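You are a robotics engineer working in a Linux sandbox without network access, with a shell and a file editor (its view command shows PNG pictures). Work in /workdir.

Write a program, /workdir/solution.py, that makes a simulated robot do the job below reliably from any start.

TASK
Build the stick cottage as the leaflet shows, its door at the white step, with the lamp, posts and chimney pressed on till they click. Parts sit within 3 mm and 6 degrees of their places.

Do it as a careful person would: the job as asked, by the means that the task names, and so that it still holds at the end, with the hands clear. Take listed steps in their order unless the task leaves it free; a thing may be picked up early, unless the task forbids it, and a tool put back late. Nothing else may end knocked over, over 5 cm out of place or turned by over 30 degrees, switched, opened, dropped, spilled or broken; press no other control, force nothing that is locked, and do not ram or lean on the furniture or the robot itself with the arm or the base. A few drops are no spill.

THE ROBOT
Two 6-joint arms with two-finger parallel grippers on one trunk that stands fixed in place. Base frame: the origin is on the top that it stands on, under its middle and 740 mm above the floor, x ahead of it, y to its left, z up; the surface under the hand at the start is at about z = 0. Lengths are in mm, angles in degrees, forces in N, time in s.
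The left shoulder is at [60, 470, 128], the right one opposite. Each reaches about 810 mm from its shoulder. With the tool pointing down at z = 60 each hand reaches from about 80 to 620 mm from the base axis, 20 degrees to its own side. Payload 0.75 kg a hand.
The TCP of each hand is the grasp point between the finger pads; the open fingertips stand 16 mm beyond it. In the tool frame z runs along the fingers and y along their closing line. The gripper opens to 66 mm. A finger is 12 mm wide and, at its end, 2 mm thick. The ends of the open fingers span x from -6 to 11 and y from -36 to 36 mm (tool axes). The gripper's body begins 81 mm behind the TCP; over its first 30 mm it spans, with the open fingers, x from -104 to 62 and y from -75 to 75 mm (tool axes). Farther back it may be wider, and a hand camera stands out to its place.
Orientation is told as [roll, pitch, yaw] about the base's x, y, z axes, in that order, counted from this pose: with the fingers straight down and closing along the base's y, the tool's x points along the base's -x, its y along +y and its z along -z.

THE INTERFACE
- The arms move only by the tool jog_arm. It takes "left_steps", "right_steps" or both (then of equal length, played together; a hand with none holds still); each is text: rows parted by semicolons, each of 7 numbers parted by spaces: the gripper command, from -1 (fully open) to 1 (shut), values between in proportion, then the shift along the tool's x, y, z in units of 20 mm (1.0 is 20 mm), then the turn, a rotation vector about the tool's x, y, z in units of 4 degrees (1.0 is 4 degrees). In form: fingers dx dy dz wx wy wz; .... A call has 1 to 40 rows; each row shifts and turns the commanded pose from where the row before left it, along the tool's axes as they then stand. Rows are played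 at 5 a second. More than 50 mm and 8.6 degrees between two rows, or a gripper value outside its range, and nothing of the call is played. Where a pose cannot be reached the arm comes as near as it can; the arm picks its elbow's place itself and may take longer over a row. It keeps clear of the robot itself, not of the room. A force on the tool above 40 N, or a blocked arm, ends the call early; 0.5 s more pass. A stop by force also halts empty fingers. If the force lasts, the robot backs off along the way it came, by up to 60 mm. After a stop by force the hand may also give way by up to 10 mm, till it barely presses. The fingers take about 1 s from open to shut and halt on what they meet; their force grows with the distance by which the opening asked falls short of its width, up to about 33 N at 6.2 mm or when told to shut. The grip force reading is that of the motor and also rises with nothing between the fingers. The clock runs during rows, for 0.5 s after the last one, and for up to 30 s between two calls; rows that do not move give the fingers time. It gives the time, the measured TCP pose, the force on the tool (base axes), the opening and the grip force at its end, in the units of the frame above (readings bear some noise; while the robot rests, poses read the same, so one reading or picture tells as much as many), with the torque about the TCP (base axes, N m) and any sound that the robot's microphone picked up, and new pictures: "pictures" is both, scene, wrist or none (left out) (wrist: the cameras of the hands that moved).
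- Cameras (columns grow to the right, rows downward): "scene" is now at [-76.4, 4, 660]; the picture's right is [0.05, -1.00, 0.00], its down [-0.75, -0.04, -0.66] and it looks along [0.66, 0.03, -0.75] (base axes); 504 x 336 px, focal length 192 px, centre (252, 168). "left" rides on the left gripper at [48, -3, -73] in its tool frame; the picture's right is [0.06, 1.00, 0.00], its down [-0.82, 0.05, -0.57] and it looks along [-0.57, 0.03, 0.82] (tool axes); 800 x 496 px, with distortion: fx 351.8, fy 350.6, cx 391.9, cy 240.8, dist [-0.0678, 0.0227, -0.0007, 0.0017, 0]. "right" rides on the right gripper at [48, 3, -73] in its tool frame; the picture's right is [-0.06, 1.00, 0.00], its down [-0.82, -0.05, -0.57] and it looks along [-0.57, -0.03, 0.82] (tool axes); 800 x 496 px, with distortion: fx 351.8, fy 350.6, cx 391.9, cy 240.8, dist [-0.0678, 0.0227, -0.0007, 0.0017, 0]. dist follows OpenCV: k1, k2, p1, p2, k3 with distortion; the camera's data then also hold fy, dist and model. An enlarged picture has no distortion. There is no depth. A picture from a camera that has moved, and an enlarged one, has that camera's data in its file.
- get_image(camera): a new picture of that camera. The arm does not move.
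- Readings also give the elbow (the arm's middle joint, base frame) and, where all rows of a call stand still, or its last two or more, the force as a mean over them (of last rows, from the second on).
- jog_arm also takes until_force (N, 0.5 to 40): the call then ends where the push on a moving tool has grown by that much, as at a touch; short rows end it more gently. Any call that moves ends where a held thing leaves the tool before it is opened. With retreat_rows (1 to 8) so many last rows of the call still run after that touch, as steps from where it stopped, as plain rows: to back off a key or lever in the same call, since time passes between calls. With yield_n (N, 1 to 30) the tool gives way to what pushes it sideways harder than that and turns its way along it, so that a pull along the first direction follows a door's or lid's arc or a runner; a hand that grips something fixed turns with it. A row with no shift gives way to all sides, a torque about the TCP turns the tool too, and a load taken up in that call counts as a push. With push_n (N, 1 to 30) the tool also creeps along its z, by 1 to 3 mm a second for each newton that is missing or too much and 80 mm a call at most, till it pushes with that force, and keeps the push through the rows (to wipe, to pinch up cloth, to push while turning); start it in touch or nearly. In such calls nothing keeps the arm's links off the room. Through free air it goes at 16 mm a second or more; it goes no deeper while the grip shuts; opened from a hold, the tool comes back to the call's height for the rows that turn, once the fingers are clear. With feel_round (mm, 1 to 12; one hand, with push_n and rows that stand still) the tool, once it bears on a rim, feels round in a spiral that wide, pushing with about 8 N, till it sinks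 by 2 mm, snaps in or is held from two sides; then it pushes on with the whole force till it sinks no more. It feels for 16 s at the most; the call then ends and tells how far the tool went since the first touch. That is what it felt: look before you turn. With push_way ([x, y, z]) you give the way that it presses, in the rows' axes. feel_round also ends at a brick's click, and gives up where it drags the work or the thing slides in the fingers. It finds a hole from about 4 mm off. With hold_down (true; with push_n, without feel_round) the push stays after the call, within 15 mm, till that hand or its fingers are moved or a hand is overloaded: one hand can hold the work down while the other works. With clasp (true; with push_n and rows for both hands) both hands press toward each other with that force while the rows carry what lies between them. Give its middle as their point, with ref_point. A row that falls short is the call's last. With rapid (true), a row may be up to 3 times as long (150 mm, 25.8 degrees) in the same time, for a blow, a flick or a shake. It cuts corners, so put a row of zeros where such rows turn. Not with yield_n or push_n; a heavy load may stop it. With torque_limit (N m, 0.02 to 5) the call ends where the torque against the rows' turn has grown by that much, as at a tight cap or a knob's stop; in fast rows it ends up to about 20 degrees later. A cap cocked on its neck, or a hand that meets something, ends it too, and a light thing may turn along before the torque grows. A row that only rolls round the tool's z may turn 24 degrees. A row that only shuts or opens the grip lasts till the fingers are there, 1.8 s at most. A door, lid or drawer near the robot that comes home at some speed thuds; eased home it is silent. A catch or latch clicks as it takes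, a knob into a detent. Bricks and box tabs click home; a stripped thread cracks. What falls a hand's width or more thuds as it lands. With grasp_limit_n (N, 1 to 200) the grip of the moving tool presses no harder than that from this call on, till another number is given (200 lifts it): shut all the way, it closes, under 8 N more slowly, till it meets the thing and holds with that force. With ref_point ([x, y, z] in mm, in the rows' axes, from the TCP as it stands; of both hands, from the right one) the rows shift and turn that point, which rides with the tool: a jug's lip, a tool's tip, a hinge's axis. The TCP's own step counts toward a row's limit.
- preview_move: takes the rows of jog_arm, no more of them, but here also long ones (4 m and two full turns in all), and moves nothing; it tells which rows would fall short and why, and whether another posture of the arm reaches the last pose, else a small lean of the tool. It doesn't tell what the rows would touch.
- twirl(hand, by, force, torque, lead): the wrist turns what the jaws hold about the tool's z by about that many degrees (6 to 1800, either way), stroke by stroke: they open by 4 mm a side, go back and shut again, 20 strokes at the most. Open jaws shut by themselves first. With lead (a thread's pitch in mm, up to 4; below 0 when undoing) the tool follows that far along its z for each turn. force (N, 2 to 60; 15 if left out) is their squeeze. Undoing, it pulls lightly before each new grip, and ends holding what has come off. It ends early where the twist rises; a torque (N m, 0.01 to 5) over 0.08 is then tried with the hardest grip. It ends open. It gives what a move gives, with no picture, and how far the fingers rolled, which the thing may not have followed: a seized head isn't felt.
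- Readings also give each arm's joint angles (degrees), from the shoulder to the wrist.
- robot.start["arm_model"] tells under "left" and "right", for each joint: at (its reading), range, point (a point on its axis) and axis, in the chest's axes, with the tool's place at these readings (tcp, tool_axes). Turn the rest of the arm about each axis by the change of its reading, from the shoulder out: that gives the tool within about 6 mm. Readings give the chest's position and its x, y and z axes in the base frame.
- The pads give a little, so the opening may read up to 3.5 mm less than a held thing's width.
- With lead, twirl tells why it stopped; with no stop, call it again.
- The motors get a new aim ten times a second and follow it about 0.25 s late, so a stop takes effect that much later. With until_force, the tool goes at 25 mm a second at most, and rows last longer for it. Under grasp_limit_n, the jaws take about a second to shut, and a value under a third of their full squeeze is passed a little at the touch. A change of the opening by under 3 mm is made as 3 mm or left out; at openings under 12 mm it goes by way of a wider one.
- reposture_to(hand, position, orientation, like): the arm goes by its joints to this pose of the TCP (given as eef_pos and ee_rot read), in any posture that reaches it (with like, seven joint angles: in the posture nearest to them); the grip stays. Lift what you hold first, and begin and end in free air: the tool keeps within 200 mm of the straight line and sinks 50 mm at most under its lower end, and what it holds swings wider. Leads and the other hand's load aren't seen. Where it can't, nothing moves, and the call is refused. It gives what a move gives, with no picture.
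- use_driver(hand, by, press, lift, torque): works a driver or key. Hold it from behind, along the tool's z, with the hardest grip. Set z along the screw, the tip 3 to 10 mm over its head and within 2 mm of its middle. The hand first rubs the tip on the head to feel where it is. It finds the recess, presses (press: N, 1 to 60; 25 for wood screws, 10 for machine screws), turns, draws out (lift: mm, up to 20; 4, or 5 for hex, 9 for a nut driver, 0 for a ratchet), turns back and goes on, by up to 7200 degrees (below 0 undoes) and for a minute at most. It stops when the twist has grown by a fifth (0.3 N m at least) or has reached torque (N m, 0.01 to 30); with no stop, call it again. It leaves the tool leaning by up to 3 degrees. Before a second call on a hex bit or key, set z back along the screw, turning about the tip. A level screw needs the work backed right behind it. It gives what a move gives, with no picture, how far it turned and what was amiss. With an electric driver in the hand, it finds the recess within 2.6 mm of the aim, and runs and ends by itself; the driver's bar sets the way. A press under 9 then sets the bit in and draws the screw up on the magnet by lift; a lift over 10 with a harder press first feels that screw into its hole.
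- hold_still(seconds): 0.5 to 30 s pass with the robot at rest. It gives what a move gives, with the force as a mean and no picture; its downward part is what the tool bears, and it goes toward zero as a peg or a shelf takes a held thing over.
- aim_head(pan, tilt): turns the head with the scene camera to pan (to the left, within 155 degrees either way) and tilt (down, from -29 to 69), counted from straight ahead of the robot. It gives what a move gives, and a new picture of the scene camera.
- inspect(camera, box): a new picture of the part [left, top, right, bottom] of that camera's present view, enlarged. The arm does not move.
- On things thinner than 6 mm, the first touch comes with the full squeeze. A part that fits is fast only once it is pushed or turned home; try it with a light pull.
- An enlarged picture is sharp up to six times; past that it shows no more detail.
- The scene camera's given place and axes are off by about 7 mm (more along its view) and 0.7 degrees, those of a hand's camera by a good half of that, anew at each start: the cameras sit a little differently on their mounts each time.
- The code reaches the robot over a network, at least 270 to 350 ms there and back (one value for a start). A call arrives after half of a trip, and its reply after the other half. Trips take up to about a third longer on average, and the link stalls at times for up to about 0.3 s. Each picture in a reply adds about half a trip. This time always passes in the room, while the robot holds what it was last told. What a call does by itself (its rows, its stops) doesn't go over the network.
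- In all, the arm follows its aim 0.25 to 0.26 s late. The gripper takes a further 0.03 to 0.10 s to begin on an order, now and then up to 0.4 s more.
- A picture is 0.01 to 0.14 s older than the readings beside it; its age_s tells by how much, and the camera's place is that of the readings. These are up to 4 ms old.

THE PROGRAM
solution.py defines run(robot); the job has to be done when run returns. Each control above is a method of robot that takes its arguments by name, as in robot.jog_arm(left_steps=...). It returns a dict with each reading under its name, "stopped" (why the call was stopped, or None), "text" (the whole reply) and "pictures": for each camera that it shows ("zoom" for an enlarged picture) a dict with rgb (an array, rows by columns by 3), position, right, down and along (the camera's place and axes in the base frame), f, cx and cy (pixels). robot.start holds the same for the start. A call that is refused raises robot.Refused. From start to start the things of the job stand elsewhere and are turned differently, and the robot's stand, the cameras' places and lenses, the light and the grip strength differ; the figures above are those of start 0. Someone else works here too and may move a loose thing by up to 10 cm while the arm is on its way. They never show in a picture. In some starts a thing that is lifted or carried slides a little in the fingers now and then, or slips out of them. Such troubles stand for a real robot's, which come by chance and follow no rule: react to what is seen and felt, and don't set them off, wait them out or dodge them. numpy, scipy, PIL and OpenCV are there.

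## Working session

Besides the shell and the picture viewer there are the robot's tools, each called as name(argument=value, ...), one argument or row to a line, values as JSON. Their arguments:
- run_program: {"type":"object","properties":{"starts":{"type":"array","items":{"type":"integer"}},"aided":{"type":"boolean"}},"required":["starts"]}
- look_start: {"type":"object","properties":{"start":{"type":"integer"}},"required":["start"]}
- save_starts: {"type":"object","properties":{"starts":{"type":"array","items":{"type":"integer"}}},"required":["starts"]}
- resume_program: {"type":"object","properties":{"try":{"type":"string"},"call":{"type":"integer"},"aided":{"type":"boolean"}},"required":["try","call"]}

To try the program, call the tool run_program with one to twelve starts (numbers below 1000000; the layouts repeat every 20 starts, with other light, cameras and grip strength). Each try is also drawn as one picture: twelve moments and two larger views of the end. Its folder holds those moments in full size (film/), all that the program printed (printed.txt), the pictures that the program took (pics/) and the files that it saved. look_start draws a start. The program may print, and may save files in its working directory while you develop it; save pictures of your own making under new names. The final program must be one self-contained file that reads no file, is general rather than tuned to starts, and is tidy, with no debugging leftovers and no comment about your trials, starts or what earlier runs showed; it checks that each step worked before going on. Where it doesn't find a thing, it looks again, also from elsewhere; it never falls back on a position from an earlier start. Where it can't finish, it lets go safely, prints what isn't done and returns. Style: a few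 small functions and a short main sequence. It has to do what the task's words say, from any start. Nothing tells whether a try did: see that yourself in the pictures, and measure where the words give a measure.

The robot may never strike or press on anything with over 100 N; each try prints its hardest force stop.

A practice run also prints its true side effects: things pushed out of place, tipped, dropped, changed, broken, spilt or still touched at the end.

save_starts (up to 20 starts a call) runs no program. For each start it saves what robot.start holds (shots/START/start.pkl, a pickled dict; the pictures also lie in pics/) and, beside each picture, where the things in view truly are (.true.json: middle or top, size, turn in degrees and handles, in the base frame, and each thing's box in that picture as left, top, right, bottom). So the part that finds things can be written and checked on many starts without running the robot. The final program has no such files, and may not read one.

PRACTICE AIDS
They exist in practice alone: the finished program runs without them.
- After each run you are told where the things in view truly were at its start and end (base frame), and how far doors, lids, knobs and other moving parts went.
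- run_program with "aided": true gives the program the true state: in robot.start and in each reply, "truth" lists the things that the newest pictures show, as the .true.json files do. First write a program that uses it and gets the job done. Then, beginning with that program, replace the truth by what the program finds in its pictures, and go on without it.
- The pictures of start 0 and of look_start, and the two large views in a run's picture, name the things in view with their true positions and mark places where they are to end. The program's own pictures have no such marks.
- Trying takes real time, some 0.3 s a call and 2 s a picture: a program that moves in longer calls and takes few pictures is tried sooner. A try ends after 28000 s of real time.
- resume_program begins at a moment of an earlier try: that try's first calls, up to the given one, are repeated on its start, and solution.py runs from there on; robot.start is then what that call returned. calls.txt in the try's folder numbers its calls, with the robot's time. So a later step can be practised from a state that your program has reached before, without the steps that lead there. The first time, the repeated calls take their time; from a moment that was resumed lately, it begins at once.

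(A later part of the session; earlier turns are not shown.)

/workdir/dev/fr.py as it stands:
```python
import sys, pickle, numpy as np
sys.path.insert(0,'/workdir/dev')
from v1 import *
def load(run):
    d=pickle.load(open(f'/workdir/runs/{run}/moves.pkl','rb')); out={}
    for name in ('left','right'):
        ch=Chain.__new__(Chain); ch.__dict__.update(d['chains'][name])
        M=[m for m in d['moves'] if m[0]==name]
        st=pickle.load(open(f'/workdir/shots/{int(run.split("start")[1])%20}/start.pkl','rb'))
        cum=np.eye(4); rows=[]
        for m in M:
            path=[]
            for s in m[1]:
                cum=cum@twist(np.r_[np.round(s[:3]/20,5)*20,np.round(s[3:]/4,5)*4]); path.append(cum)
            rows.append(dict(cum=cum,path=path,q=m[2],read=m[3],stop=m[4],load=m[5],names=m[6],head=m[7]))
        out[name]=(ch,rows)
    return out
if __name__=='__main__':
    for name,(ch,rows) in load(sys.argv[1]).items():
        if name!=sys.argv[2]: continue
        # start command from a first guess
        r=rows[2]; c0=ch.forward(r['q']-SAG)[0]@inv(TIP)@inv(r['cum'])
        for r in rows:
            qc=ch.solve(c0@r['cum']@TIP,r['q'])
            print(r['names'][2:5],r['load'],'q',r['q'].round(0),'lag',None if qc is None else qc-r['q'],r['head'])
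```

run_program(
  starts=[3011,3012,3013,3019],
)

```text
start 3011: the program ran to its end; ended at 805 s after 370 calls; force stops 0; side effects: none; picture: runs/048_start3011/film.png
truly, at the start (base frame, mm): cottage plot middle [364.0, 30.0, 29.0], turned -90.0 degrees; plain wall middle [426.0, 335.0, 54.0], turned 0.0 degrees; window wall middle [309.0, 275.0, 54.0], turned 0.0 degrees; window wall middle [426.0, -285.0, 54.0], turned 0.0 degrees; door wall middle [309.0, -285.0, 54.0], turned 0.0 degrees; cottage roof middle [409.0, -165.0, 50.0], turned -90.0 degrees; battery puck lamp middle [274.0, -120.0, 32.0], turned -90.0 degrees; grooved post middle [319.0, 155.0, 59.0], turned -90.0 degrees; grooved post middle [409.0, 155.0, 59.0], turned -90.0 degrees; grooved post middle [319.0, 210.0, 59.0], turned -90.0 degrees; grooved post middle [409.0, 210.0, 59.0], turned -90.0 degrees; chimney stack middle [274.0, -205.0, 34.0], turned -90.0 degrees; blue craft board middle [364.0, 30.0, 16.0], turned -90.0 degrees; stick cottage leaflet middle [641.0, 65.0, 133.0], turned -86.0 degrees
truly, at the end (base frame, mm): cottage plot middle [362.0, 31.0, 29.0], turned -90.0 degrees; plain wall middle [407.0, 31.0, 68.0], turned -90.0 degrees; window wall middle [362.0, 76.0, 68.0], turned 0.0 degrees; window wall middle [363.0, -14.0, 68.0], turned 0.0 degrees; door wall middle [317.0, 31.0, 68.0], turned 90.0 degrees; cottage roof middle [362.0, 30.0, 125.0], turned -90.0 degrees; battery puck lamp middle [362.0, 31.0, 46.0], turned -90.0 degrees; grooved post middle [317.0, -14.0, 63.0], turned -89.0 degrees; grooved post middle [407.0, -14.0, 63.0], turned -89.0 degrees; grooved post middle [317.0, 76.0, 63.0], turned -90.0 degrees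; grooved post middle [407.0, 76.0, 63.0], turned -90.0 degrees; chimney stack middle [362.0, -1.0, 160.0], turned -90.0 degrees; blue craft board middle [364.0, 30.0, 16.0], turned -90.0 degrees; stick cottage leaflet middle [641.0, 65.0, 133.0], turned -86.0 degrees
8]
  ends [-40.54  -0.02  58.32  40.46   0.1   58.91]
  down [-0.87  1.22  0.55  0.22  0.22  0.07]
     plot plot [-1.77  0.34  0.08] 1 0.72
  FINAL door wall [ 0.49  0.18  0.08 -0.27  0.05  0.  ] 0.95
===== roof lean 20 t 654.5
  seen [ 0.   -0.23 -0.08 -0.06 -0.08 -0.05] 0.94 0.0
  seen [ 0.07  0.36 -0.14  0.14  0.04  0.08] 0.9 0.0
  at grasp [ 0.01 -0.47  0.45  0.12  0.26  0.19]
  held [0.04 0.17 0.73 0.25 0.03 0.01] w 5.0
     plot plot [-1.98  0.14 -0.16] 1 0.75
     held change [ 0.14 -0.46  0.55 -0.06 -0.15 -0.1 ] 0.75 5
   by sight   [ -1.01  -0.5  -10.61   0.33   0.13   0.16]
   by reading [-0.95  0.88  0.72  0.13  0.23  0.29]
   by reading [ 0.06  0.96 -0.11  0.22 -0.06  0.18]
   by reading [-0.56 -0.68 -1.99 -0.18  0.05  0.22]
   by reading [-0.55 -0.25 -0.49  0.02  0.04  0.32]
     plot plot [-1.86  0.19 -0.06] 1 0.75
     held change [-0.17 -0.01 -0.01  0.    0.08  0.05] 0.78 5
   by sight   [-0.19 -0.19 -0.45  0.01 -0.03  0.36]
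  in [-0.91  0.52  0.74 -0.01  0.03 -0.03]
     plot plot [-1.8   0.33  0.02] 1 0.76
     held change [ 0.18 -0.07 -0.03 -0.03 -0.04 -0.05] 0.78 1
  in by sight [-0.82  0.33  0.65 -0.04 -0.01 -0.14]
  down [-0.82  0.33  0.65 -0.04 -0.01 -0.14]
     plot plot [-1.71  0.38  0.17] 1 0.81
  FINAL roof [-1.    0.09  0.4   0.12 -0.04 -0.26] 0.79
===== chimney lean 15 t 720.3
  seen [-0.15  0.06 -0.06  0.17  0.23  0.23] 0.95 0.0
  seen [ 0.13  0.06 -0.23 -0.23 -0.1  -0.12] 0.91 0.0
  at grasp [ 0.89 -0.71  0.18 -0.07 -0.25  0.07]
  held [ 0.09  1.19  1.09 -0.42 -0.07 -0.63] w 16.9
     plot roof [-2.55  0.65 -0.02] 1 0.68
     held change [-0.09 -0.22  0.8   0.9  -0.07  0.58] 0.78 5
   by sight   [-0.41  1.55 -9.09 -0.55 -0.12 -1.1 ]
   by reading [ 1.3  -1.46 -1.32 -0.21 -0.16  0.23]
   by reading [-0.7  -0.12  0.17 -0.12 -0.17  0.43]
     plot roof [-2.54  0.74  0.03] 1 0.69
     held change [-0.1  -0.11 -0.1  -0.23  0.1   0.17] 0.83 5
   by sight   [-0.47  0.17  0.33  0.13 -0.27  0.32]
  STATE lined chimney 778.6
  in [ 0.03 -0.06  5.35 -0.22  0.17  0.01]
     plot roof [-2.54  0.48  0.01] 1 0.65
     held change [ 0.1  -0.06  0.04 -0.03 -0.02 -0.3 ] 0.79 1
  in by sight [ 0.18  0.11  5.39 -0.25  0.15 -0.28]
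  down [ 0.18  0.11  5.39 -0.25  0.15 -0.28]
  STATE in 784.8
  press 5 [ 0.63 -0.67  2.18 -0.65  0.26 -0.35]
      !! 790.2 None ['heard: snap'] w 16.9
  press 15 [ 0.83 -0.62  0.68 -0.75  0.26 -0.36]
     plot roof [-2.1   0.17  0.26] 1 0.69
  FINAL chimney [ 0.06  0.13  0.58  0.64 -0.26 -0.85] 0.87
CLICKS 6 t 804.1

start 3012: the program ran to its end; ended at 836 s after 378 calls; force stops 0; side effects: none; picture: runs/048_start3012/film.png
truly, at the start (base frame, mm): cottage plot middle [367.0, 65.0, 29.0], turned -89.0 degrees; plain wall middle [422.0, 371.0, 54.0], turned 1.0 degrees; window wall middle [306.0, 308.0, 54.0], turned 1.0 degrees; window wall middle [437.0, -249.0, 54.0], turned 1.0 degrees; door wall middle [320.0, -252.0, 54.0], turned 1.0 degrees; cottage roof middle [417.0, -129.0, 50.0], turned -89.0 degrees; battery puck lamp middle [281.0, -88.0, 32.0], turned -89.0 degrees; grooved post middle [319.0, 189.0, 59.0], turned -89.0 degrees; grooved post middle [409.0, 191.0, 59.0], turned -89.0 degrees; grooved post middle [318.0, 243.0, 59.0], turned -89.0 degrees; grooved post middle [408.0, 246.0, 59.0], turned -89.0 degrees; chimney stack middle [283.0, -172.0, 34.0], turned -89.0 degrees; blue craft board middle [367.0, 65.0, 16.0], turned -89.0 degrees; stick cottage leaflet middle [646.0, 58.0, 133.0], turned -89.0 degrees
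truly, at the end (base frame, mm): cottage plot middle [366.0, 64.0, 29.0], turned -88.0 degrees; plain wall middle [411.0, 66.0, 68.0], turned -88.0 degrees; window wall middle [364.0, 109.0, 68.0], turned 2.0 degrees; window wall middle [368.0, 20.0, 68.0], turned 2.0 degrees; door wall middle [321.0, 63.0, 68.0], turned 92.0 degrees; cottage roof middle [365.0, 65.0, 125.0], turned -88.0 degrees; battery puck lamp middle [366.0, 64.0, 46.0], turned -88.0 degrees; grooved post middle [322.0, 18.0, 63.0], turned -87.0 degrees; grooved post middle [412.0, 21.0, 63.0], turned -88.0 degrees; grooved post middle [319.0, 108.0, 63.0], turned -88.0 degrees; grooved post middle [409.0, 111.0, 63.0], turned -88.0 degrees; chimney stack middle [366.0, 34.0, 160.0], turned -88.0 degrees; blue craft board middle [367.0, 65.0, 16.0], turned -89.0 degrees; stick cottage leaflet middle [646.0, 58.0, 133.0], turned -89.0 degrees
.4 ]
  ends [-39.97   0.21  55.67  41.02  -0.36  56.45]
  down [-0.53  0.54  0.83 -0.21 -0.09  0.43]
     plot plot [-1.14 -0.06  0.83] 1 0.65
  FINAL door wall [-0.03  0.26 -0.05 -0.12  0.01  0.22] 0.93
===== roof lean 30 t 694.3
  seen [ 0.05 -0.27  0.01 -0.14 -0.01  0.05] 0.92 0.0
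  seen [-0.03  0.52 -0.17  0.23  0.02 -0.03] 0.91 0.0
  at grasp [-0.19  1.59 -1.28 -0.41  0.49 -0.1 ]
  held [ 0.46  1.18  0.49  0.61 -0.48 -0.18] w 5.0
     plot plot [-1.34 -0.42  0.5 ] 1 0.69
     held change [-0.16 -0.36  0.51 -0.01  0.15 -0.12] 0.71 5
   by sight   [-0.26  0.01 -9.42  0.74 -0.03 -0.38]
   by reading [-0.86  0.64  0.14 -0.17  0.06  0.22]
   by reading [ 1.51 -0.21  0.94 -0.09 -0.21  0.17]
   by reading [-0.77  0.24  0.84 -0.16  0.06  0.32]
   by reading [-0.18  0.18 -0.67 -0.2  -0.28  0.32]
     plot plot [-1.12 -0.28  0.67] 1 0.69
     held change [-0.12 -0.23  0.07 -0.07  0.1  -0.01] 0.72 5
   by sight   [ 0.13  0.57 -0.72 -0.12 -0.37  0.51]
  in [-0.5   0.31  3.61  0.32  0.28 -0.15]
     plot plot [-1.22 -0.41  0.54] 1 0.73
     held change [-0.02 -0.05 -0.16 -0.04  0.07 -0.03] 0.75 1
  in by sight [-0.44  0.42  3.36  0.26  0.35 -0.06]
  down [-0.44  0.42  3.36  0.26  0.35 -0.06]
     plot plot [-1.17 -0.29  0.66] 1 0.8
  FINAL roof [-0.37  0.27  0.42  0.14 -0.06 -0.27] 0.8
===== chimney lean 25 t 760.1
  seen [ 0.16  0.15 -0.26  0.06 -0.23  0.13] 0.92 0.0
  seen [-0.15 -0.04  0.02 -0.23  0.09 -0.23] 0.92 0.0
  at grasp [-1.26 -2.29  0.04  0.46 -0.3  -0.57]
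  held [-0.2  -1.49 -0.17 -0.4  -0.   -1.44] w 17.5
     plot roof [-1.55  0.07  0.39] 1 0.69
     held change [ 0.27  0.26  0.78  1.75 -0.3  -0.16] 0.75 5
   by sight   [-1.23  2.77 -9.49 -1.37  0.   -0.18]
   by reading [ 0.34 -1.94  0.11 -0.04  0.11  0.52]
   by reading [-0.05 -0.04 -0.31 -0.04  0.19  0.26]
     plot roof [-1.51  0.11  0.42] 1 0.67
     held change [-0.02 -0.62  0.07 -0.67  0.09  0.21] 0.74 5
   by sight   [ 0.09  0.66 -0.36  0.64  0.1   0.08]
  STATE lined chimney 810.7
  in [-0.47 -0.25  4.56 -0.53 -0.1   0.32]
     plot roof [-1.64  0.02  0.38] 1 0.63
     held change [-0.06 -0.06  0.01 -0.11  0.07  0.3 ] 0.78 1
  in by sight [-0.41 -0.27  4.58 -0.64 -0.03  0.65]
  down [-0.41 -0.27  4.58 -0.64 -0.03  0.65]
  STATE in 816.7
  press 5 [-0.67  0.48  2.98 -0.53  0.14  0.64]
      !! 822.1 None ['heard: snap'] w 17.5
  press 15 [-0.63  0.07  0.7  -0.72  0.25  0.58]
     plot roof [-2.11  0.29  0.27] 1 0.69
  FINAL chimney [ 0.06  0.21  0.4   0.83 -0.4   0.04] 0.8
CLICKS 6 t 835.1

start 3013: the program ran to its end; ended at 835 s after 386 calls; force stops 0; side effects: none; picture: runs/048_start3013/film.png
truly, at the start (base frame, mm): cottage plot middle [364.0, 80.0, 29.0], turned -90.0 degrees; plain wall middle [426.0, 385.0, 54.0], turned 0.0 degrees; window wall middle [309.0, 325.0, 54.0], turned 0.0 degrees; window wall middle [426.0, -235.0, 54.0], turned 0.0 degrees; door wall middle [309.0, -235.0, 54.0], turned 0.0 degrees; cottage roof middle [409.0, -115.0, 50.0], turned -90.0 degrees; battery puck lamp middle [274.0, -70.0, 32.0], turned -90.0 degrees; grooved post middle [319.0, 205.0, 59.0], turned -90.0 degrees; grooved post middle [409.0, 205.0, 59.0], turned -90.0 degrees; grooved post middle [319.0, 260.0, 59.0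], turned -90.0 degrees; grooved post middle [409.0, 260.0, 59.0], turned -90.0 degrees; chimney stack middle [274.0, -155.0, 34.0], turned -90.0 degrees; blue craft board middle [364.0, 80.0, 16.0], turned -90.0 degrees; stick cottage leaflet middle [646.0, 179.0, 133.0], turned -89.0 degrees
truly, at the end (base frame, mm): cottage plot middle [363.0, 80.0, 29.0], turned -89.0 degrees; plain wall middle [408.0, 80.0, 68.0], turned 91.0 degrees; window wall middle [362.0, 125.0, 68.0], turned 1.0 degrees; window wall middle [363.0, 35.0, 68.0], turned 1.0 degrees; door wall middle [318.0, 80.0, 68.0], turned 91.0 degrees; cottage roof middle [364.0, 80.0, 125.0], turned -89.0 degrees; battery puck lamp middle [363.0, 80.0, 46.0], turned -89.0 degrees; grooved post middle [319.0, 34.0, 63.0], turned -89.0 degrees; grooved post middle [409.0, 36.0, 63.0], turned -89.0 degrees; grooved post middle [318.0, 124.0, 63.0], turned -89.0 degrees; grooved post middle [408.0, 126.0, 63.0], turned -90.0 degrees; chimney stack middle [365.0, 49.0, 160.0], turned -89.0 degrees; blue craft board middle [364.0, 80.0, 16.0], turned -90.0 degrees; stick cottage leaflet middle [646.0, 179.0, 133.0], turned -89.0 degrees
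3 ]
     plot plot [-0.51 -0.26  0.84] 1 0.73
  FINAL door wall [ 0.61  0.23 -0.59  0.09  0.01  0.36] 0.88
===== roof lean 35 t 697.7
  seen [-0.06 -0.18 -0.13 -0.06 -0.08  0.02] 0.9 0.0
  seen [ 0.04  0.42 -0.03  0.15  0.04  0.04] 0.9 0.0
  at grasp [-1.03 -0.36 -0.26 -0.19  0.09  0.08]
  held [ 0.24 -0.49 -0.22  0.1  -0.2  -0.06] w 5.1
     plot plot [-0.42 -0.48  0.75] 1 0.81
     held change [ 0.13 -0.69  0.54 -0.04  0.03  0.07] 0.74 5
   by sight   [-1.04  1.18 -9.58  0.59  0.08 -0.03]
   by reading [-0.53 -0.15  1.62 -0.31 -0.13  0.29]
     plot plot [-0.32 -0.43  0.78] 1 0.76
     held change [-0.28  0.33 -0.6  -0.05  0.15  0.06] 0.8 5
   by sight   [-0.11 -0.42  2.32 -0.23 -0.3   0.26]
   by reading [ 1.2  -0.79  1.01 -0.21  0.02 -0.21]
   by reading [ 0.35  0.41 -0.28 -0.13 -0.31  0.17]
     plot plot [-0.34 -0.45  0.79] 1 0.77
     held change [ 0.16 -0.06 -0.03 -0.01 -0.01 -0.08] 0.75 5
   by sight   [ 0.1   0.44 -0.19 -0.1  -0.3   0.25]
  in [ 0.24 -0.67 -0.1  -0.01  0.14 -0.1 ]
     plot plot [-0.29 -0.4   0.78] 1 0.82
     held change [ 0.1  -0.07  0.35  0.13 -0.16 -0.01] 0.78 1
  in by sight [ 0.25 -0.76  0.31  0.14 -0.02 -0.09]
  down [ 0.25 -0.76  0.31  0.14 -0.02 -0.09]
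     plot plot [-0.3  -0.49  0.75] 1 0.84
  FINAL roof [ 0.25 -0.8  -0.02  0.07 -0.12 -0.01] 0.83
===== chimney lean 25 t 766.6
  seen [-0.05  0.1  -0.1   0.14  0.16  0.26] 0.93 0.0
  seen [ 0.08  0.12 -0.1  -0.1  -0.25 -0.28] 0.95 0.0
  at grasp [ 0.02  0.2  -0.32 -0.47 -0.04 -0.61]
  held [-0.02  0.7   0.81 -0.19  0.    0.2 ] w 17.3
     plot roof [-0.08 -1.25  0.68] 1 0.81
     held change [ 0.37 -0.2   0.25  0.3  -0.33 -1.38] 0.85 5
   by sight   [-2.07  1.72 -8.62 -0.05 -0.05  1.62]
   by reading [ 0.31  0.02  0.43 -0.12  0.02  0.2 ]
     plot roof [-0.03 -1.14  0.72] 1 0.78
     held change [-0.18 -0.22  0.02 -0.23  0.24  0.51] 0.84 5
   by sight   [ 0.6   0.4   0.4   0.12 -0.21 -0.26]
  STATE lined chimney 808.1
  in [-0.86  0.37  8.18  0.27 -0.06  0.69]
  STIRRED [ 0.6   0.36  3.22 -0.41  0.28 -0.25]
     plot roof [ 0.47 -0.76  1.02] 1 0.75
     held change [ 0.08  0.07  0.02  0.12 -0.02 -0.44] 0.82 1
  in by sight [ 0.03  0.08  3.23 -0.29  0.27 -1.01]
  down [ 0.03  0.08  3.23 -0.29  0.27 -1.01]
  STATE in 816.3
  press 5 [ 0.28  1.04  1.33 -0.39  0.36 -1.07]
      !! 821.7 None ['heard: snap'] w 17.3
  press 15 [ 0.14  0.69  0.33 -0.48  0.44 -1.23]
     plot roof [0.65 0.22 0.86] 1 0.78
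  FINAL chimney [-0.05 -0.24  0.19  0.11 -0.15 -1.11] 0.83
CLICKS 6 t 834.7

start 3019: the program ran to its end; ended at 762 s after 361 calls; force stops 0; side effects: none; picture: runs/048_start3019/film.png
truly, at the start (base frame, mm): cottage plot middle [216.0, 39.0, 29.0], turned -89.0 degrees; plain wall middle [275.0, 345.0, 54.0], turned 1.0 degrees; window wall middle [158.0, 283.0, 54.0], turned 1.0 degrees; window wall middle [281.0, -275.0, 54.0], turned 1.0 degrees; door wall middle [164.0, -277.0, 54.0], turned 1.0 degrees; cottage roof middle [263.0, -156.0, 50.0], turned -89.0 degrees; battery puck lamp middle [127.0, -112.0, 32.0], turned -89.0 degrees; grooved post middle [169.0, 164.0, 59.0], turned -89.0 degrees; grooved post middle [259.0, 164.0, 59.0], turned -89.0 degrees; grooved post middle [169.0, 219.0, 59.0], turned -89.0 degrees; grooved post middle [259.0, 219.0, 59.0], turned -89.0 degrees; chimney stack middle [128.0, -197.0, 34.0], turned -89.0 degrees; stick cottage leaflet middle [495.0, 14.0, 133.0], turned -88.0 degrees; blue craft board middle [216.0, 39.0, 16.0], turned -89.0 degrees
truly, at the end (base frame, mm): cottage plot middle [214.0, 42.0, 29.0], turned -90.0 degrees; plain wall middle [259.0, 42.0, 68.0], turned -89.0 degrees; window wall middle [214.0, 87.0, 68.0], turned 0.0 degrees; window wall middle [215.0, -3.0, 68.0], turned 1.0 degrees; door wall middle [169.0, 42.0, 68.0], turned 91.0 degrees; cottage roof middle [214.0, 42.0, 125.0], turned -90.0 degrees; battery puck lamp middle [214.0, 42.0, 46.0], turned -91.0 degrees; grooved post middle [170.0, -3.0, 63.0], turned -90.0 degrees; grooved post middle [260.0, -3.0, 63.0], turned -90.0 degrees; grooved post middle [169.0, 87.0, 63.0], turned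 -89.0 degrees; grooved post middle [259.0, 87.0, 63.0], turned -90.0 degrees; chimney stack middle [214.0, 11.0, 160.0], turned -90.0 degrees; blue craft board middle [216.0, 39.0, 16.0], turned -89.0 degrees; stick cottage leaflet middle [495.0, 14.0, 133.0], turned -88.0 degrees
    plot plot [-1.    3.05 -0.31] 1 0.64
  FINAL door wall [-0.62 -0.35 -0.83 -0.58 -0.16  0.41] 0.94
===== roof lean 5 t 619.5
  seen [ 0.02 -0.13 -0.37 -0.16 -0.   -0.03] 0.93 0.0
  seen [-0.    0.22  0.04  0.13  0.01 -0.01] 0.92 0.0
  at grasp [-1.2   0.17  0.05 -0.17 -0.11 -0.09]
  held [ 0.11 -0.48  1.13  0.08 -0.02 -0.08] w 5.1
     plot plot [-1.35  2.74 -0.53] 1 0.68
     held change [-0.16  1.1  -4.96  1.8   0.17  0.04] 0.77 5
   by sight   [ 0.72 -0.78 -5.9  -1.54 -0.2  -0.51]
   by reading [ 0.26 -0.47  1.31 -0.08 -0.17  0.06]
     plot plot [-1.26  2.77 -0.48] 1 0.76
     held change [-0.   -0.11 -0.01 -0.02 -0.01  0.03] 0.8 5
   by sight   [ 0.43 -0.24  1.39 -0.05 -0.17  0.09]
  in [-0.6   0.84  1.69  0.05  0.25 -0.11]
     plot plot [-1.22  2.86 -0.39] 1 0.74
     held change [ 0.04 -0.    0.09  0.01 -0.05  0.04] 0.76 1
  in by sight [-0.6   0.76  1.8   0.07  0.19 -0.14]
  down [-0.6   0.76  1.8   0.07  0.19 -0.14]
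     plot plot [-1.19  2.93 -0.35] 1 0.76
  FINAL roof [-0.47  0.55  0.49 -0.04 -0.13 -0.17] 0.8
===== chimney lean 0 t 671.3
  seen [-0.01  0.12 -0.02  0.29  0.02 -0.07] 0.9 0.0
  seen [-0.02  0.16 -0.21 -0.13 -0.13  0.01] 0.93 0.0
  at grasp [ 0.01  0.95 -0.03 -0.23 -0.2  -0.19]
  held [ 0.04  1.35  1.21  0.08  0.15 -0.04] w 16.8
     plot roof [-1.67  3.63 -0.52] 1 0.62
     held change [ 0.14 -0.5   1.    0.25 -0.07 -0.43] 0.89 5
   by sight   [ -2.18   2.4  -12.73   0.03   0.05   0.79]
   by reading [ 0.24 -1.47  0.92 -0.14  0.14 -0.24]
   by reading [ 0.77 -0.42  2.3   0.16  0.05 -0.24]
     plot roof [-1.62  3.69 -0.45] 1 0.64
     held change [-0.18  0.05 -0.1   0.03  0.2   0.53] 0.8 5
   by sight   [ 1.08 -0.39  2.43  0.12 -0.16 -0.69]
   by reading [ 0.14  0.45  1.14 -0.28 -0.06 -0.61]
     plot roof [-1.61  3.57 -0.47] 1 0.64
     held change [ 0.04  0.03 -0.02  0.01 -0.06 -0.06] 0.84 5
   by sight   [ 0.12  0.3   1.19 -0.29 -0.   -0.58]
  STATE lined chimney 735.8
  in [-0.11  0.43  8.2   0.69 -0.2   0.64]
  STIRRED [-0.83 -0.65  3.76 -0.6   0.28  0.28]
     plot roof [-1.91  2.52 -0.64] 1 0.63
     held change [ 0.05 -0.07  0.24  0.1   0.17 -0.39] 0.8 1
  in by sight [-0.38  0.41  4.12 -0.49  0.46  0.05]
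  down [-0.38  0.41  4.12 -0.49  0.46  0.05]
  STATE in 743.5
  press 5 [ 0.18  0.06  2.24 -0.8   0.56  0.05]
      !! 748.8 None ['heard: snap'] w 16.8
  press 15 [ 0.04  0.11  0.94 -0.89  0.65 -0.05]
     plot roof [-1.85  2.86 -0.18] 1 0.72
  FINAL chimney [-0.15  0.09  0.62  0.46  0.07 -0.11] 0.86
CLICKS 6 t 761.7
```

```bash
cd /workdir; ./lg 048_start3011 048_start3012 048_start3013 048_start3019 | sed -E 's/ FINAL \[[^]]*\]/ F/; s/\| look [a-z]+ True [^|]*\] ?//g' | cut -c1-400; cd dev; ../py fr3.py 048_start3011 048_start3012 048_start3013 048_start3019 | head -6
```

```text
##### 048_start3011
 | scene 150 [-4.3 6.3 -3.2 0.5 0.3 0.1]
lamp lean 10 t 19.1: seen 0.99 0.0 seen 0.98 0.0 <5/3> in [-0.2 1.0 2.0] p5(0.1,-0.3,2.1) !snap p15 F 0.75
back right post lean 20 t 97.9: seen 0.77 0.0 seen 0.74 0.0 <2/3> in [0.3 -0.8 7.7] STIRRED [0.4 -0.0 6.8] STIRRED [-0.5 -0.5 8.4] STIRRED [0.1 0.4 7.7] STIRRED [-0.4 0.5 2.9] p5 !snap p15 F 0.8
front right post lean 0 t 164.0: seen 0.74 0.0 seen 0.8 0.0 <3/2> in [0.4 0.3 9.5] STIRRED [-0.3 -0.7 6.9] STIRRED [-0.3 0.0 2.0] p5 !snap p15 F 0.76
back left post lean 0 t 231.5: seen 0.85 0.0 seen 0.77 0.0 <3/2> in [0.2 -1.3 8.3] STIRRED [0.1 -0.0 4.0] p5 !snap p15 F 0.7
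front left post lean 0 t 297.3: seen 0.83 0.0 seen 0.79 0.0 <2/3> in [0.8 -0.3 8.2] STIRRED [-0.3 0.3 5.7] p5 !snap p15 F 0.72
plain wall lean 15 t 365.4: seen 1.0 0.0 seen 0.86 0.0 <2/2> in [0.2 0.3 58.2] down [0.6 0.2 0.] F 0.91
left window wall lean 0 t 427.2: seen 1.0 0.0 seen 0.97 0.0 <3/3> in [-0.8 0.4 58.7] down [0.9 0.1 0.7] F 0.92
right window wall lean 15 t 510.4: seen 0.94 0.0 seen 0.89 0.0 <2/2> in [-0.1 -0.1 58.1] down [0.2 0.2 0.7] F 0.97
door wall lean 15 t 569.7: seen 0.85 0.0 seen 0.94 0.0 {held change [1.72 -0.55 -9.57 -0.49 -0.9 -0.16] 0.75 5} <7/2> in [-0.4 -0.2 58.7] down [-0.9 1.2 0.6] F 0.95
roof lean 20 t 654.5: seen 0.94 0.0 seen 0.9 0.0 <4/2> in [-0.9 0.5 0.7] F 0.79
chimney lean 15 t 720.3: seen 0.95 0.0 seen 0.91 0.0 <2/2> in [0.0 -0.1 5.3] p5(0.6,-0.7,2.2) !snap p15 F 0.87 | CLICKS 6 t 804.1
##### 048_start3012
 | scene 150 [3.7 -1.1 6.4 0.0 -0.2 0.3]
lamp lean 15 t 19.7: | look right False [2.2 -0.4 -0.7 -0.2 -0.1 0.0] [-0.0 -0.0 -0.1 -0. -0.0 0.0] seen 0.98 0.0 seen 0.95 0.0 <4/3> in [-0.1 1.2 1.8] p5(0.4,0.3,2.5) p15(0.4,0.3,2.9) !snap p18 F 0.77
back right post lean 10 t 96.9: seen 0.84 0.0 seen 0.79 0.0 <8/3> in [-0.6 -1.2 8.4] STIRRED [0.2 0.4 4.3] p5 !snap p15 F 0.81
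front right post lean 0 t 189.0: seen 0.72 0.0 seen 0.78 0.0 {held change [-0.31 0.31 -2.42 0.33 0.35 -0.58] 0.75 5} <8/4> in [-0.2 -0.6 5.6] p5(0.6,-1.4,4.0) p15 !snap p18 F 0.77
back left post lean 0 t 281.0: seen 0.82 0.0 seen 0.8 0.0 <2/2> in [-0.3 -0.3 8.0] STIRRED [-0.3 0.1 7.2] STIRRED [-0.3 0.4 2.9] p5 !snap p15 F 0.7
front left post lean 0 t 344.3: seen 0.82 0.0 seen 0.81 0.0 <2/2> in [-0.6 -0.5 7.7] STIRRED [-0.3 -0.7 7.8] STIRRED [-0.1 -0.5 7.6] STIRRED [0.6 0.5 3.2] p5 !snap p15 F 0.72
plain wall lean 5 t 413.6: seen 0.87 0.0 seen 0.91 0.0 <3/2> in [0.7 1.1 60.1] down [0.7 0.1 -0.1] F 0.93
left window wall lean 0 t 480.1: seen 0.96 0.0 seen 0.94 0.0 <4/2> in [1.4 0.8 59.5] {held change [-2.77 -0.04 0.38 0.02 3.28 -0.12] 0.83 1} down [-0.4 -0.6 0.2] F 0.91
right window wall lean 25 t 562.2: seen 0.88 0.0 seen 0.97 0.0 {held change [1.82 -0.36 0.82 -0.41 -1.1 -0.58] 0.86 5} <3/2> in [-0.1 -0.4 56.5] down [0.8 1.0 0.8] F 0.97
door wall lean 25 t 625.9: seen 1.0 0.0 seen 0.96 0.0 <2/2> in [-0.4 -0.6 56.5] down [-0.5 0.5 0.8] F 0.93
roof lean 30 t 694.3: seen 0.92 0.0 seen 0.91 0.0 <4/2> in [-0.5 0.3 3.6] F 0.8
chimney lean 25 t 760.1: seen 0.92 0.0 seen 0.92 0.0 <2/2> in [-0.5 -0.2 4.6] p5(-0.7,0.5,3.0) !snap p15 F 0.8 | CLICKS 6 t 835.1
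##### 048_start3013
 | scene 150 [6.2 0.9 -13.7 0.1 -0.3 0.2]
lamp lean 20 t 19.5: seen 0.98 0.0 seen 0.91 0.0 <6/3> in [-0.2 1.0 2.3] p5(1.6,3.5,7.0) p15(2.7,6.0,11.1) | AGAIN <8/2> in [0.7 0.6 3.5] p5(0.5,0.2,3.1) p15(0.1,-0.0,2.9) !snap p18(0.2,0.4,3.5) F 0.62
back right post lean 0 t 154.7: seen 0.74 0.0 seen 0.7 0.0 | look left False [-1.4 0.6 -0.1 -0.1 0.0 0.1] [0.1 0.2 -0.0 -0.1 0.0 0.0] <3/3> in [0.5 -0.2 7.0] STIRRED [-0.6 0.5 3.3] p5(0.8,-1.2,4.4) p15(0.7,-1.4,2.2) !snap p18(1.1,-2.9,1.4) F 0.81
front right post lean 0 t 226.0: seen 0.76 0.0 seen 0.77 0.0 <3/2> in [0.7 -1.4 8.4] STIRRED [0.4 -1.0 8.2] STIRRED [0.3 -1.0 8.0] STIRRED [-0.2 0.6 4.2] p5 !snap p15 F 0.77
back left post lean 0 t 297.8: seen 0.85 0.0 seen 0.81 0.0 <2/2> in [0.3 -0.7 8.8] STIRRED [1.0 0.5 5.8] p5 !snap p15 F 0.75
front left post lean 0 t 362.3: seen 0.83 0.0 seen 0.78 0.0 <2/2> in [0.6 -0.7 8.0] STIRRED [-0.0 0.6 6.2] STIRRED [-0.2 0.3 2.5] p5 !snap p15 F 0.76
plain wall lean 0 t 429.8: seen 1.0 0.0 seen 0.97 0.0 <4/2> in [-0.2 0.1 57.1] down [-0.0 0.3 2.1] F 0.85
left window wall lean 0 t 503.8: seen 1.0 0.0 seen 0.88 0.0 <2/2> in [0.4 -0.2 58.5] down [-0.4 0.4 0.8] F 0.96
right window wall lean 35 t 576.7: seen 0.9 0.0 seen 0.88 0.0 <1/2> in [-0.2 0.1 58.8] down [0.3 0.7 0.9] F 0.93
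door wall lean 25 t 629.9: seen 1.0 0.0 seen 0.87 0.0 <3/2> in [-0.3 -1.0 57.1] down [-0.1 1.2 1.3] F 0.88
roof lean 35 t 697.7: seen 0.9 0.0 seen 0.9 0.0 <3/3> in [0.2 -0.7 -0.1] F 0.83
chimney lean 25 t 766.6: seen 0.93 0.0 seen 0.95 0.0 <1/2> in [-0.9 0.4 8.2] STIRRED [0.6 0.4 3.2] p5 !snap p15 F 0.83 | CLICKS 6 t 834.7
##### 048_start3019
 | scene 150 [-1.9 2.7 6.7 0.1 -0.0 0.3]
lamp lean 0 t 19.5: p5 p15 !snap p18 F 0.82
back right post lean 0 t 85.7: seen 0.74 0.0 seen 0.78 0.0 <3/2> in [-0.7 0.6 4.6] p5(-0.5,2.1,1.9) p15 !snap p18(-0.7,2.4,-0.0) F 0.8
front right post lean 0 t 152.2: seen 0.76 0.0 seen 0.79 0.0 <2/2> in [-0.6 -0.7 8.2] STIRRED [-0.5 -0.8 8.1] STIRRED [0.2 0.3 4.5] p5 !snap p15 F 0.82
back left post lean 0 t 211.3: seen 0.81 0.0 seen 0.79 0.0 {held change [0.93 -0.78 -2.56 -0.74 -0.39 0.52] 0.76 5} <2/2> in [-0.1 -0.1 7.9] STIRRED [0.2 -0.3 7.8] STIRRED [0.2 -0.3 7.8] STIRRED [0.2 -0.5 7.7] STIRRED [-0.2 0.6 3.7] p5 !snap p15 F 0.74
front left post lean 0 t 275.8: seen 0.73 0.0 seen 0.79 0.0 <2/2> in [-0.7 -0.5 7.8] STIRRED [0.2 -0.6 6.8] STIRRED [0.5 -0.1 4.7] p5 !snap p15 F 0.75
plain wall lean 0 t 338.9: seen 1.0 0.0 seen 1.0 0.0 <2/2> in [-0.0 1.5 58.5] down [-0.6 -1.9 2.0] F 0.88
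left window wall lean 0 t 407.9: seen 1.0 0.0 seen 0.98 0.0 <2/2> in [-0.8 0.8 57.7] down [0.2 -0.5 0.5] F 0.97
right window wall lean 0 t 481.2: seen 1.0 0.0 seen 1.0 0.0 {held change [1.81 -0.49 0.58 -0.47 -1.6 -0.16] 0.88 5} <3/3> in [0.6 -0.3 59.8] down [0.2 0.8 1.0] F 0.96
door wall lean 0 t 551.7: seen 0.98 0.003 seen 1.0 0.0 <3/2> in [-0.1 -1.0 59.0] down [0. 1.2 1.3] F 0.94
roof lean 5 t 619.5: seen 0.93 0.0 seen 0.92 0.0 {held change [-0.16 1.1 -4.96 1.8 0.17 0.04] 0.77 5} <1/2> in [-0.6 0.8 1.7] F 0.8
chimney lean 0 t 671.3: seen 0.9 0.0 seen 0.93 0.0 <3/3> in [-0.1 0.4 8.2] STIRRED [-0.8 -0.7 3.8] p5(0.2,0.1,2.2) !snap p15 F 0.86 | CLICKS 6 t 761.7
joint 0 230 flips 48 mean lever 0.0 [ 0.27  0.26  0.   -0.  ] 0.10959998134287365
joint 1 322 flips 113 mean lever 460.0 [0.68 0.66 0.14 0.01] 0.19922782825057664
joint 2 322 flips 107 mean lever 309.0 [ 0.52  0.43  0.16 -0.1 ] 0.2903259635122189
joint 3 270 flips 93 mean lever 26.0 [ 0.13  0.08  0.02 -0.04] 0.2068644453516697
joint 4 322 flips 104 mean lever 23.0 [0.11 0.06 0.02 0.06] 0.30720526200461923
joint 5 282 flips 95 mean lever 0.0 [  0.25   0.22 -52.75   0.01] 0.24894282148270225
```

View /workdir/runs/048_start3012/film.png

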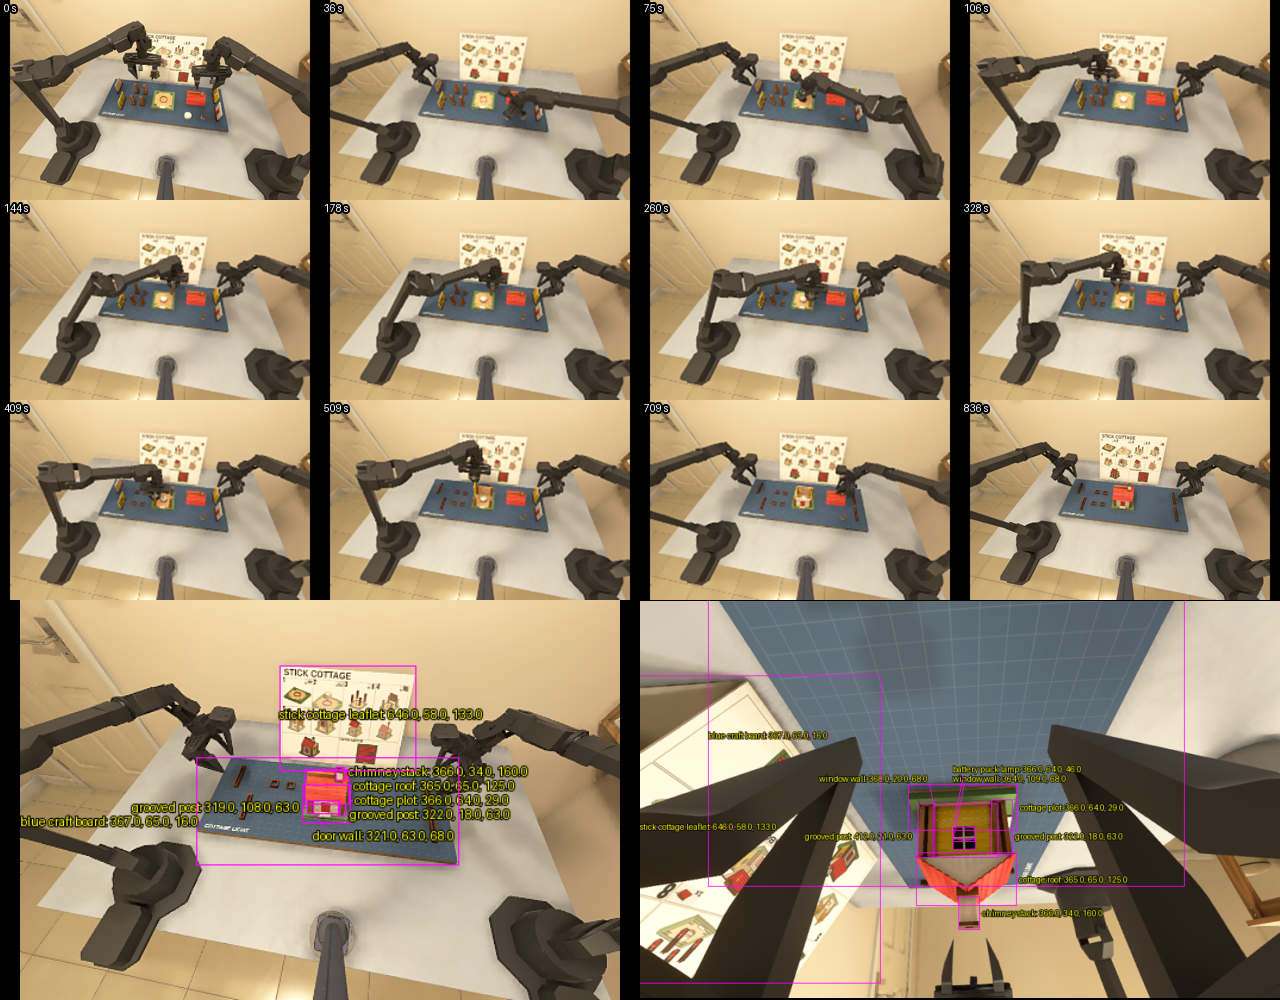

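```bash
cd /workdir; ls; cat mk; wc -l dev/p*.py dev/hooks.py; cat dev/p1_geometry.py
```

```text
chk
dev
dev_bak_0930
dev_bak_1445
dev_bak_1615
dev_bak_1820
lg
mk
pics
py
runs
shots
solution.py
start0
#!/bin/bash
cd /workdir/dev; cat p1_geometry.py p2_shapes.py p3_vision.py p4_hand.py hooks.py p5_site.py p6_job.py > v1.py; cat v1.py "$@" > ../solution.py
   60 dev/p1_geometry.py
   67 dev/p2_shapes.py
  270 dev/p3_vision.py
  252 dev/p4_hand.py
  197 dev/p5_site.py
  252 dev/p6_job.py
    4 dev/pic.py
   16 dev/plot.py
   87 dev/hooks.py
 1205 total
"""Builds the stick cottage: lamp, four posts, four walls, roof and chimney, in the leaflet's order.

All places are in the frame of the craft board (origin under its middle, x away from the robot, z up
from the table). The cameras find their own place from the grid printed on the board, and the parts
are measured by fitting their edges in the pictures.
"""
from contextlib import suppress
from functools import cache
from itertools import product

import cv2
import numpy as np
from numpy.linalg import inv, norm
from scipy.signal import fftconvolve
from scipy.spatial import ConvexHull
from scipy.spatial.transform import Rotation


# ---------------------------------------------------------------- poses

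def frame(turn=np.eye(3), place=(0, 0, 0)):
    pose = np.eye(4)
    pose[:3, :3], pose[:3, 3] = turn, place
    return pose


def twist(v):
    """The pose for a shift (mm) and a rotation vector (degrees)."""
    return frame(Rotation.from_rotvec(v[3:], degrees=True).as_matrix(), v[:3])


def at(x=0, y=0, z=0, yaw=0):
    return twist([x, y, z, 0, 0, yaw])


def step(a, b):
    """The shift and rotation vector that lead from pose a to pose b, in a's axes."""
    d = inv(a) @ b
    return np.r_[d[:3, 3], Rotation.from_matrix(d[:3, :3]).as_rotvec(degrees=True)]


def apart(a, b):
    """The same in the axes that both poses are given in."""
    return (step(a, b).reshape(2, 3) @ a[:3, :3].T).ravel()


def shifted(pose, change):
    """The pose shifted, and turned about its own origin, along the axes that it is given in."""
    return frame(twist(change)[:3, :3] @ pose[:3, :3], pose[:3, 3] + change[:3])


def level(pose, z):
    """The pose stood upright at this height."""
    return at(*pose[:2, 3], z, np.degrees(np.arctan2(pose[1, 0], pose[0, 0])))


def moved(pose, points):
    return np.asarray(points) @ pose[:3, :3].T + pose[:3, 3]
```

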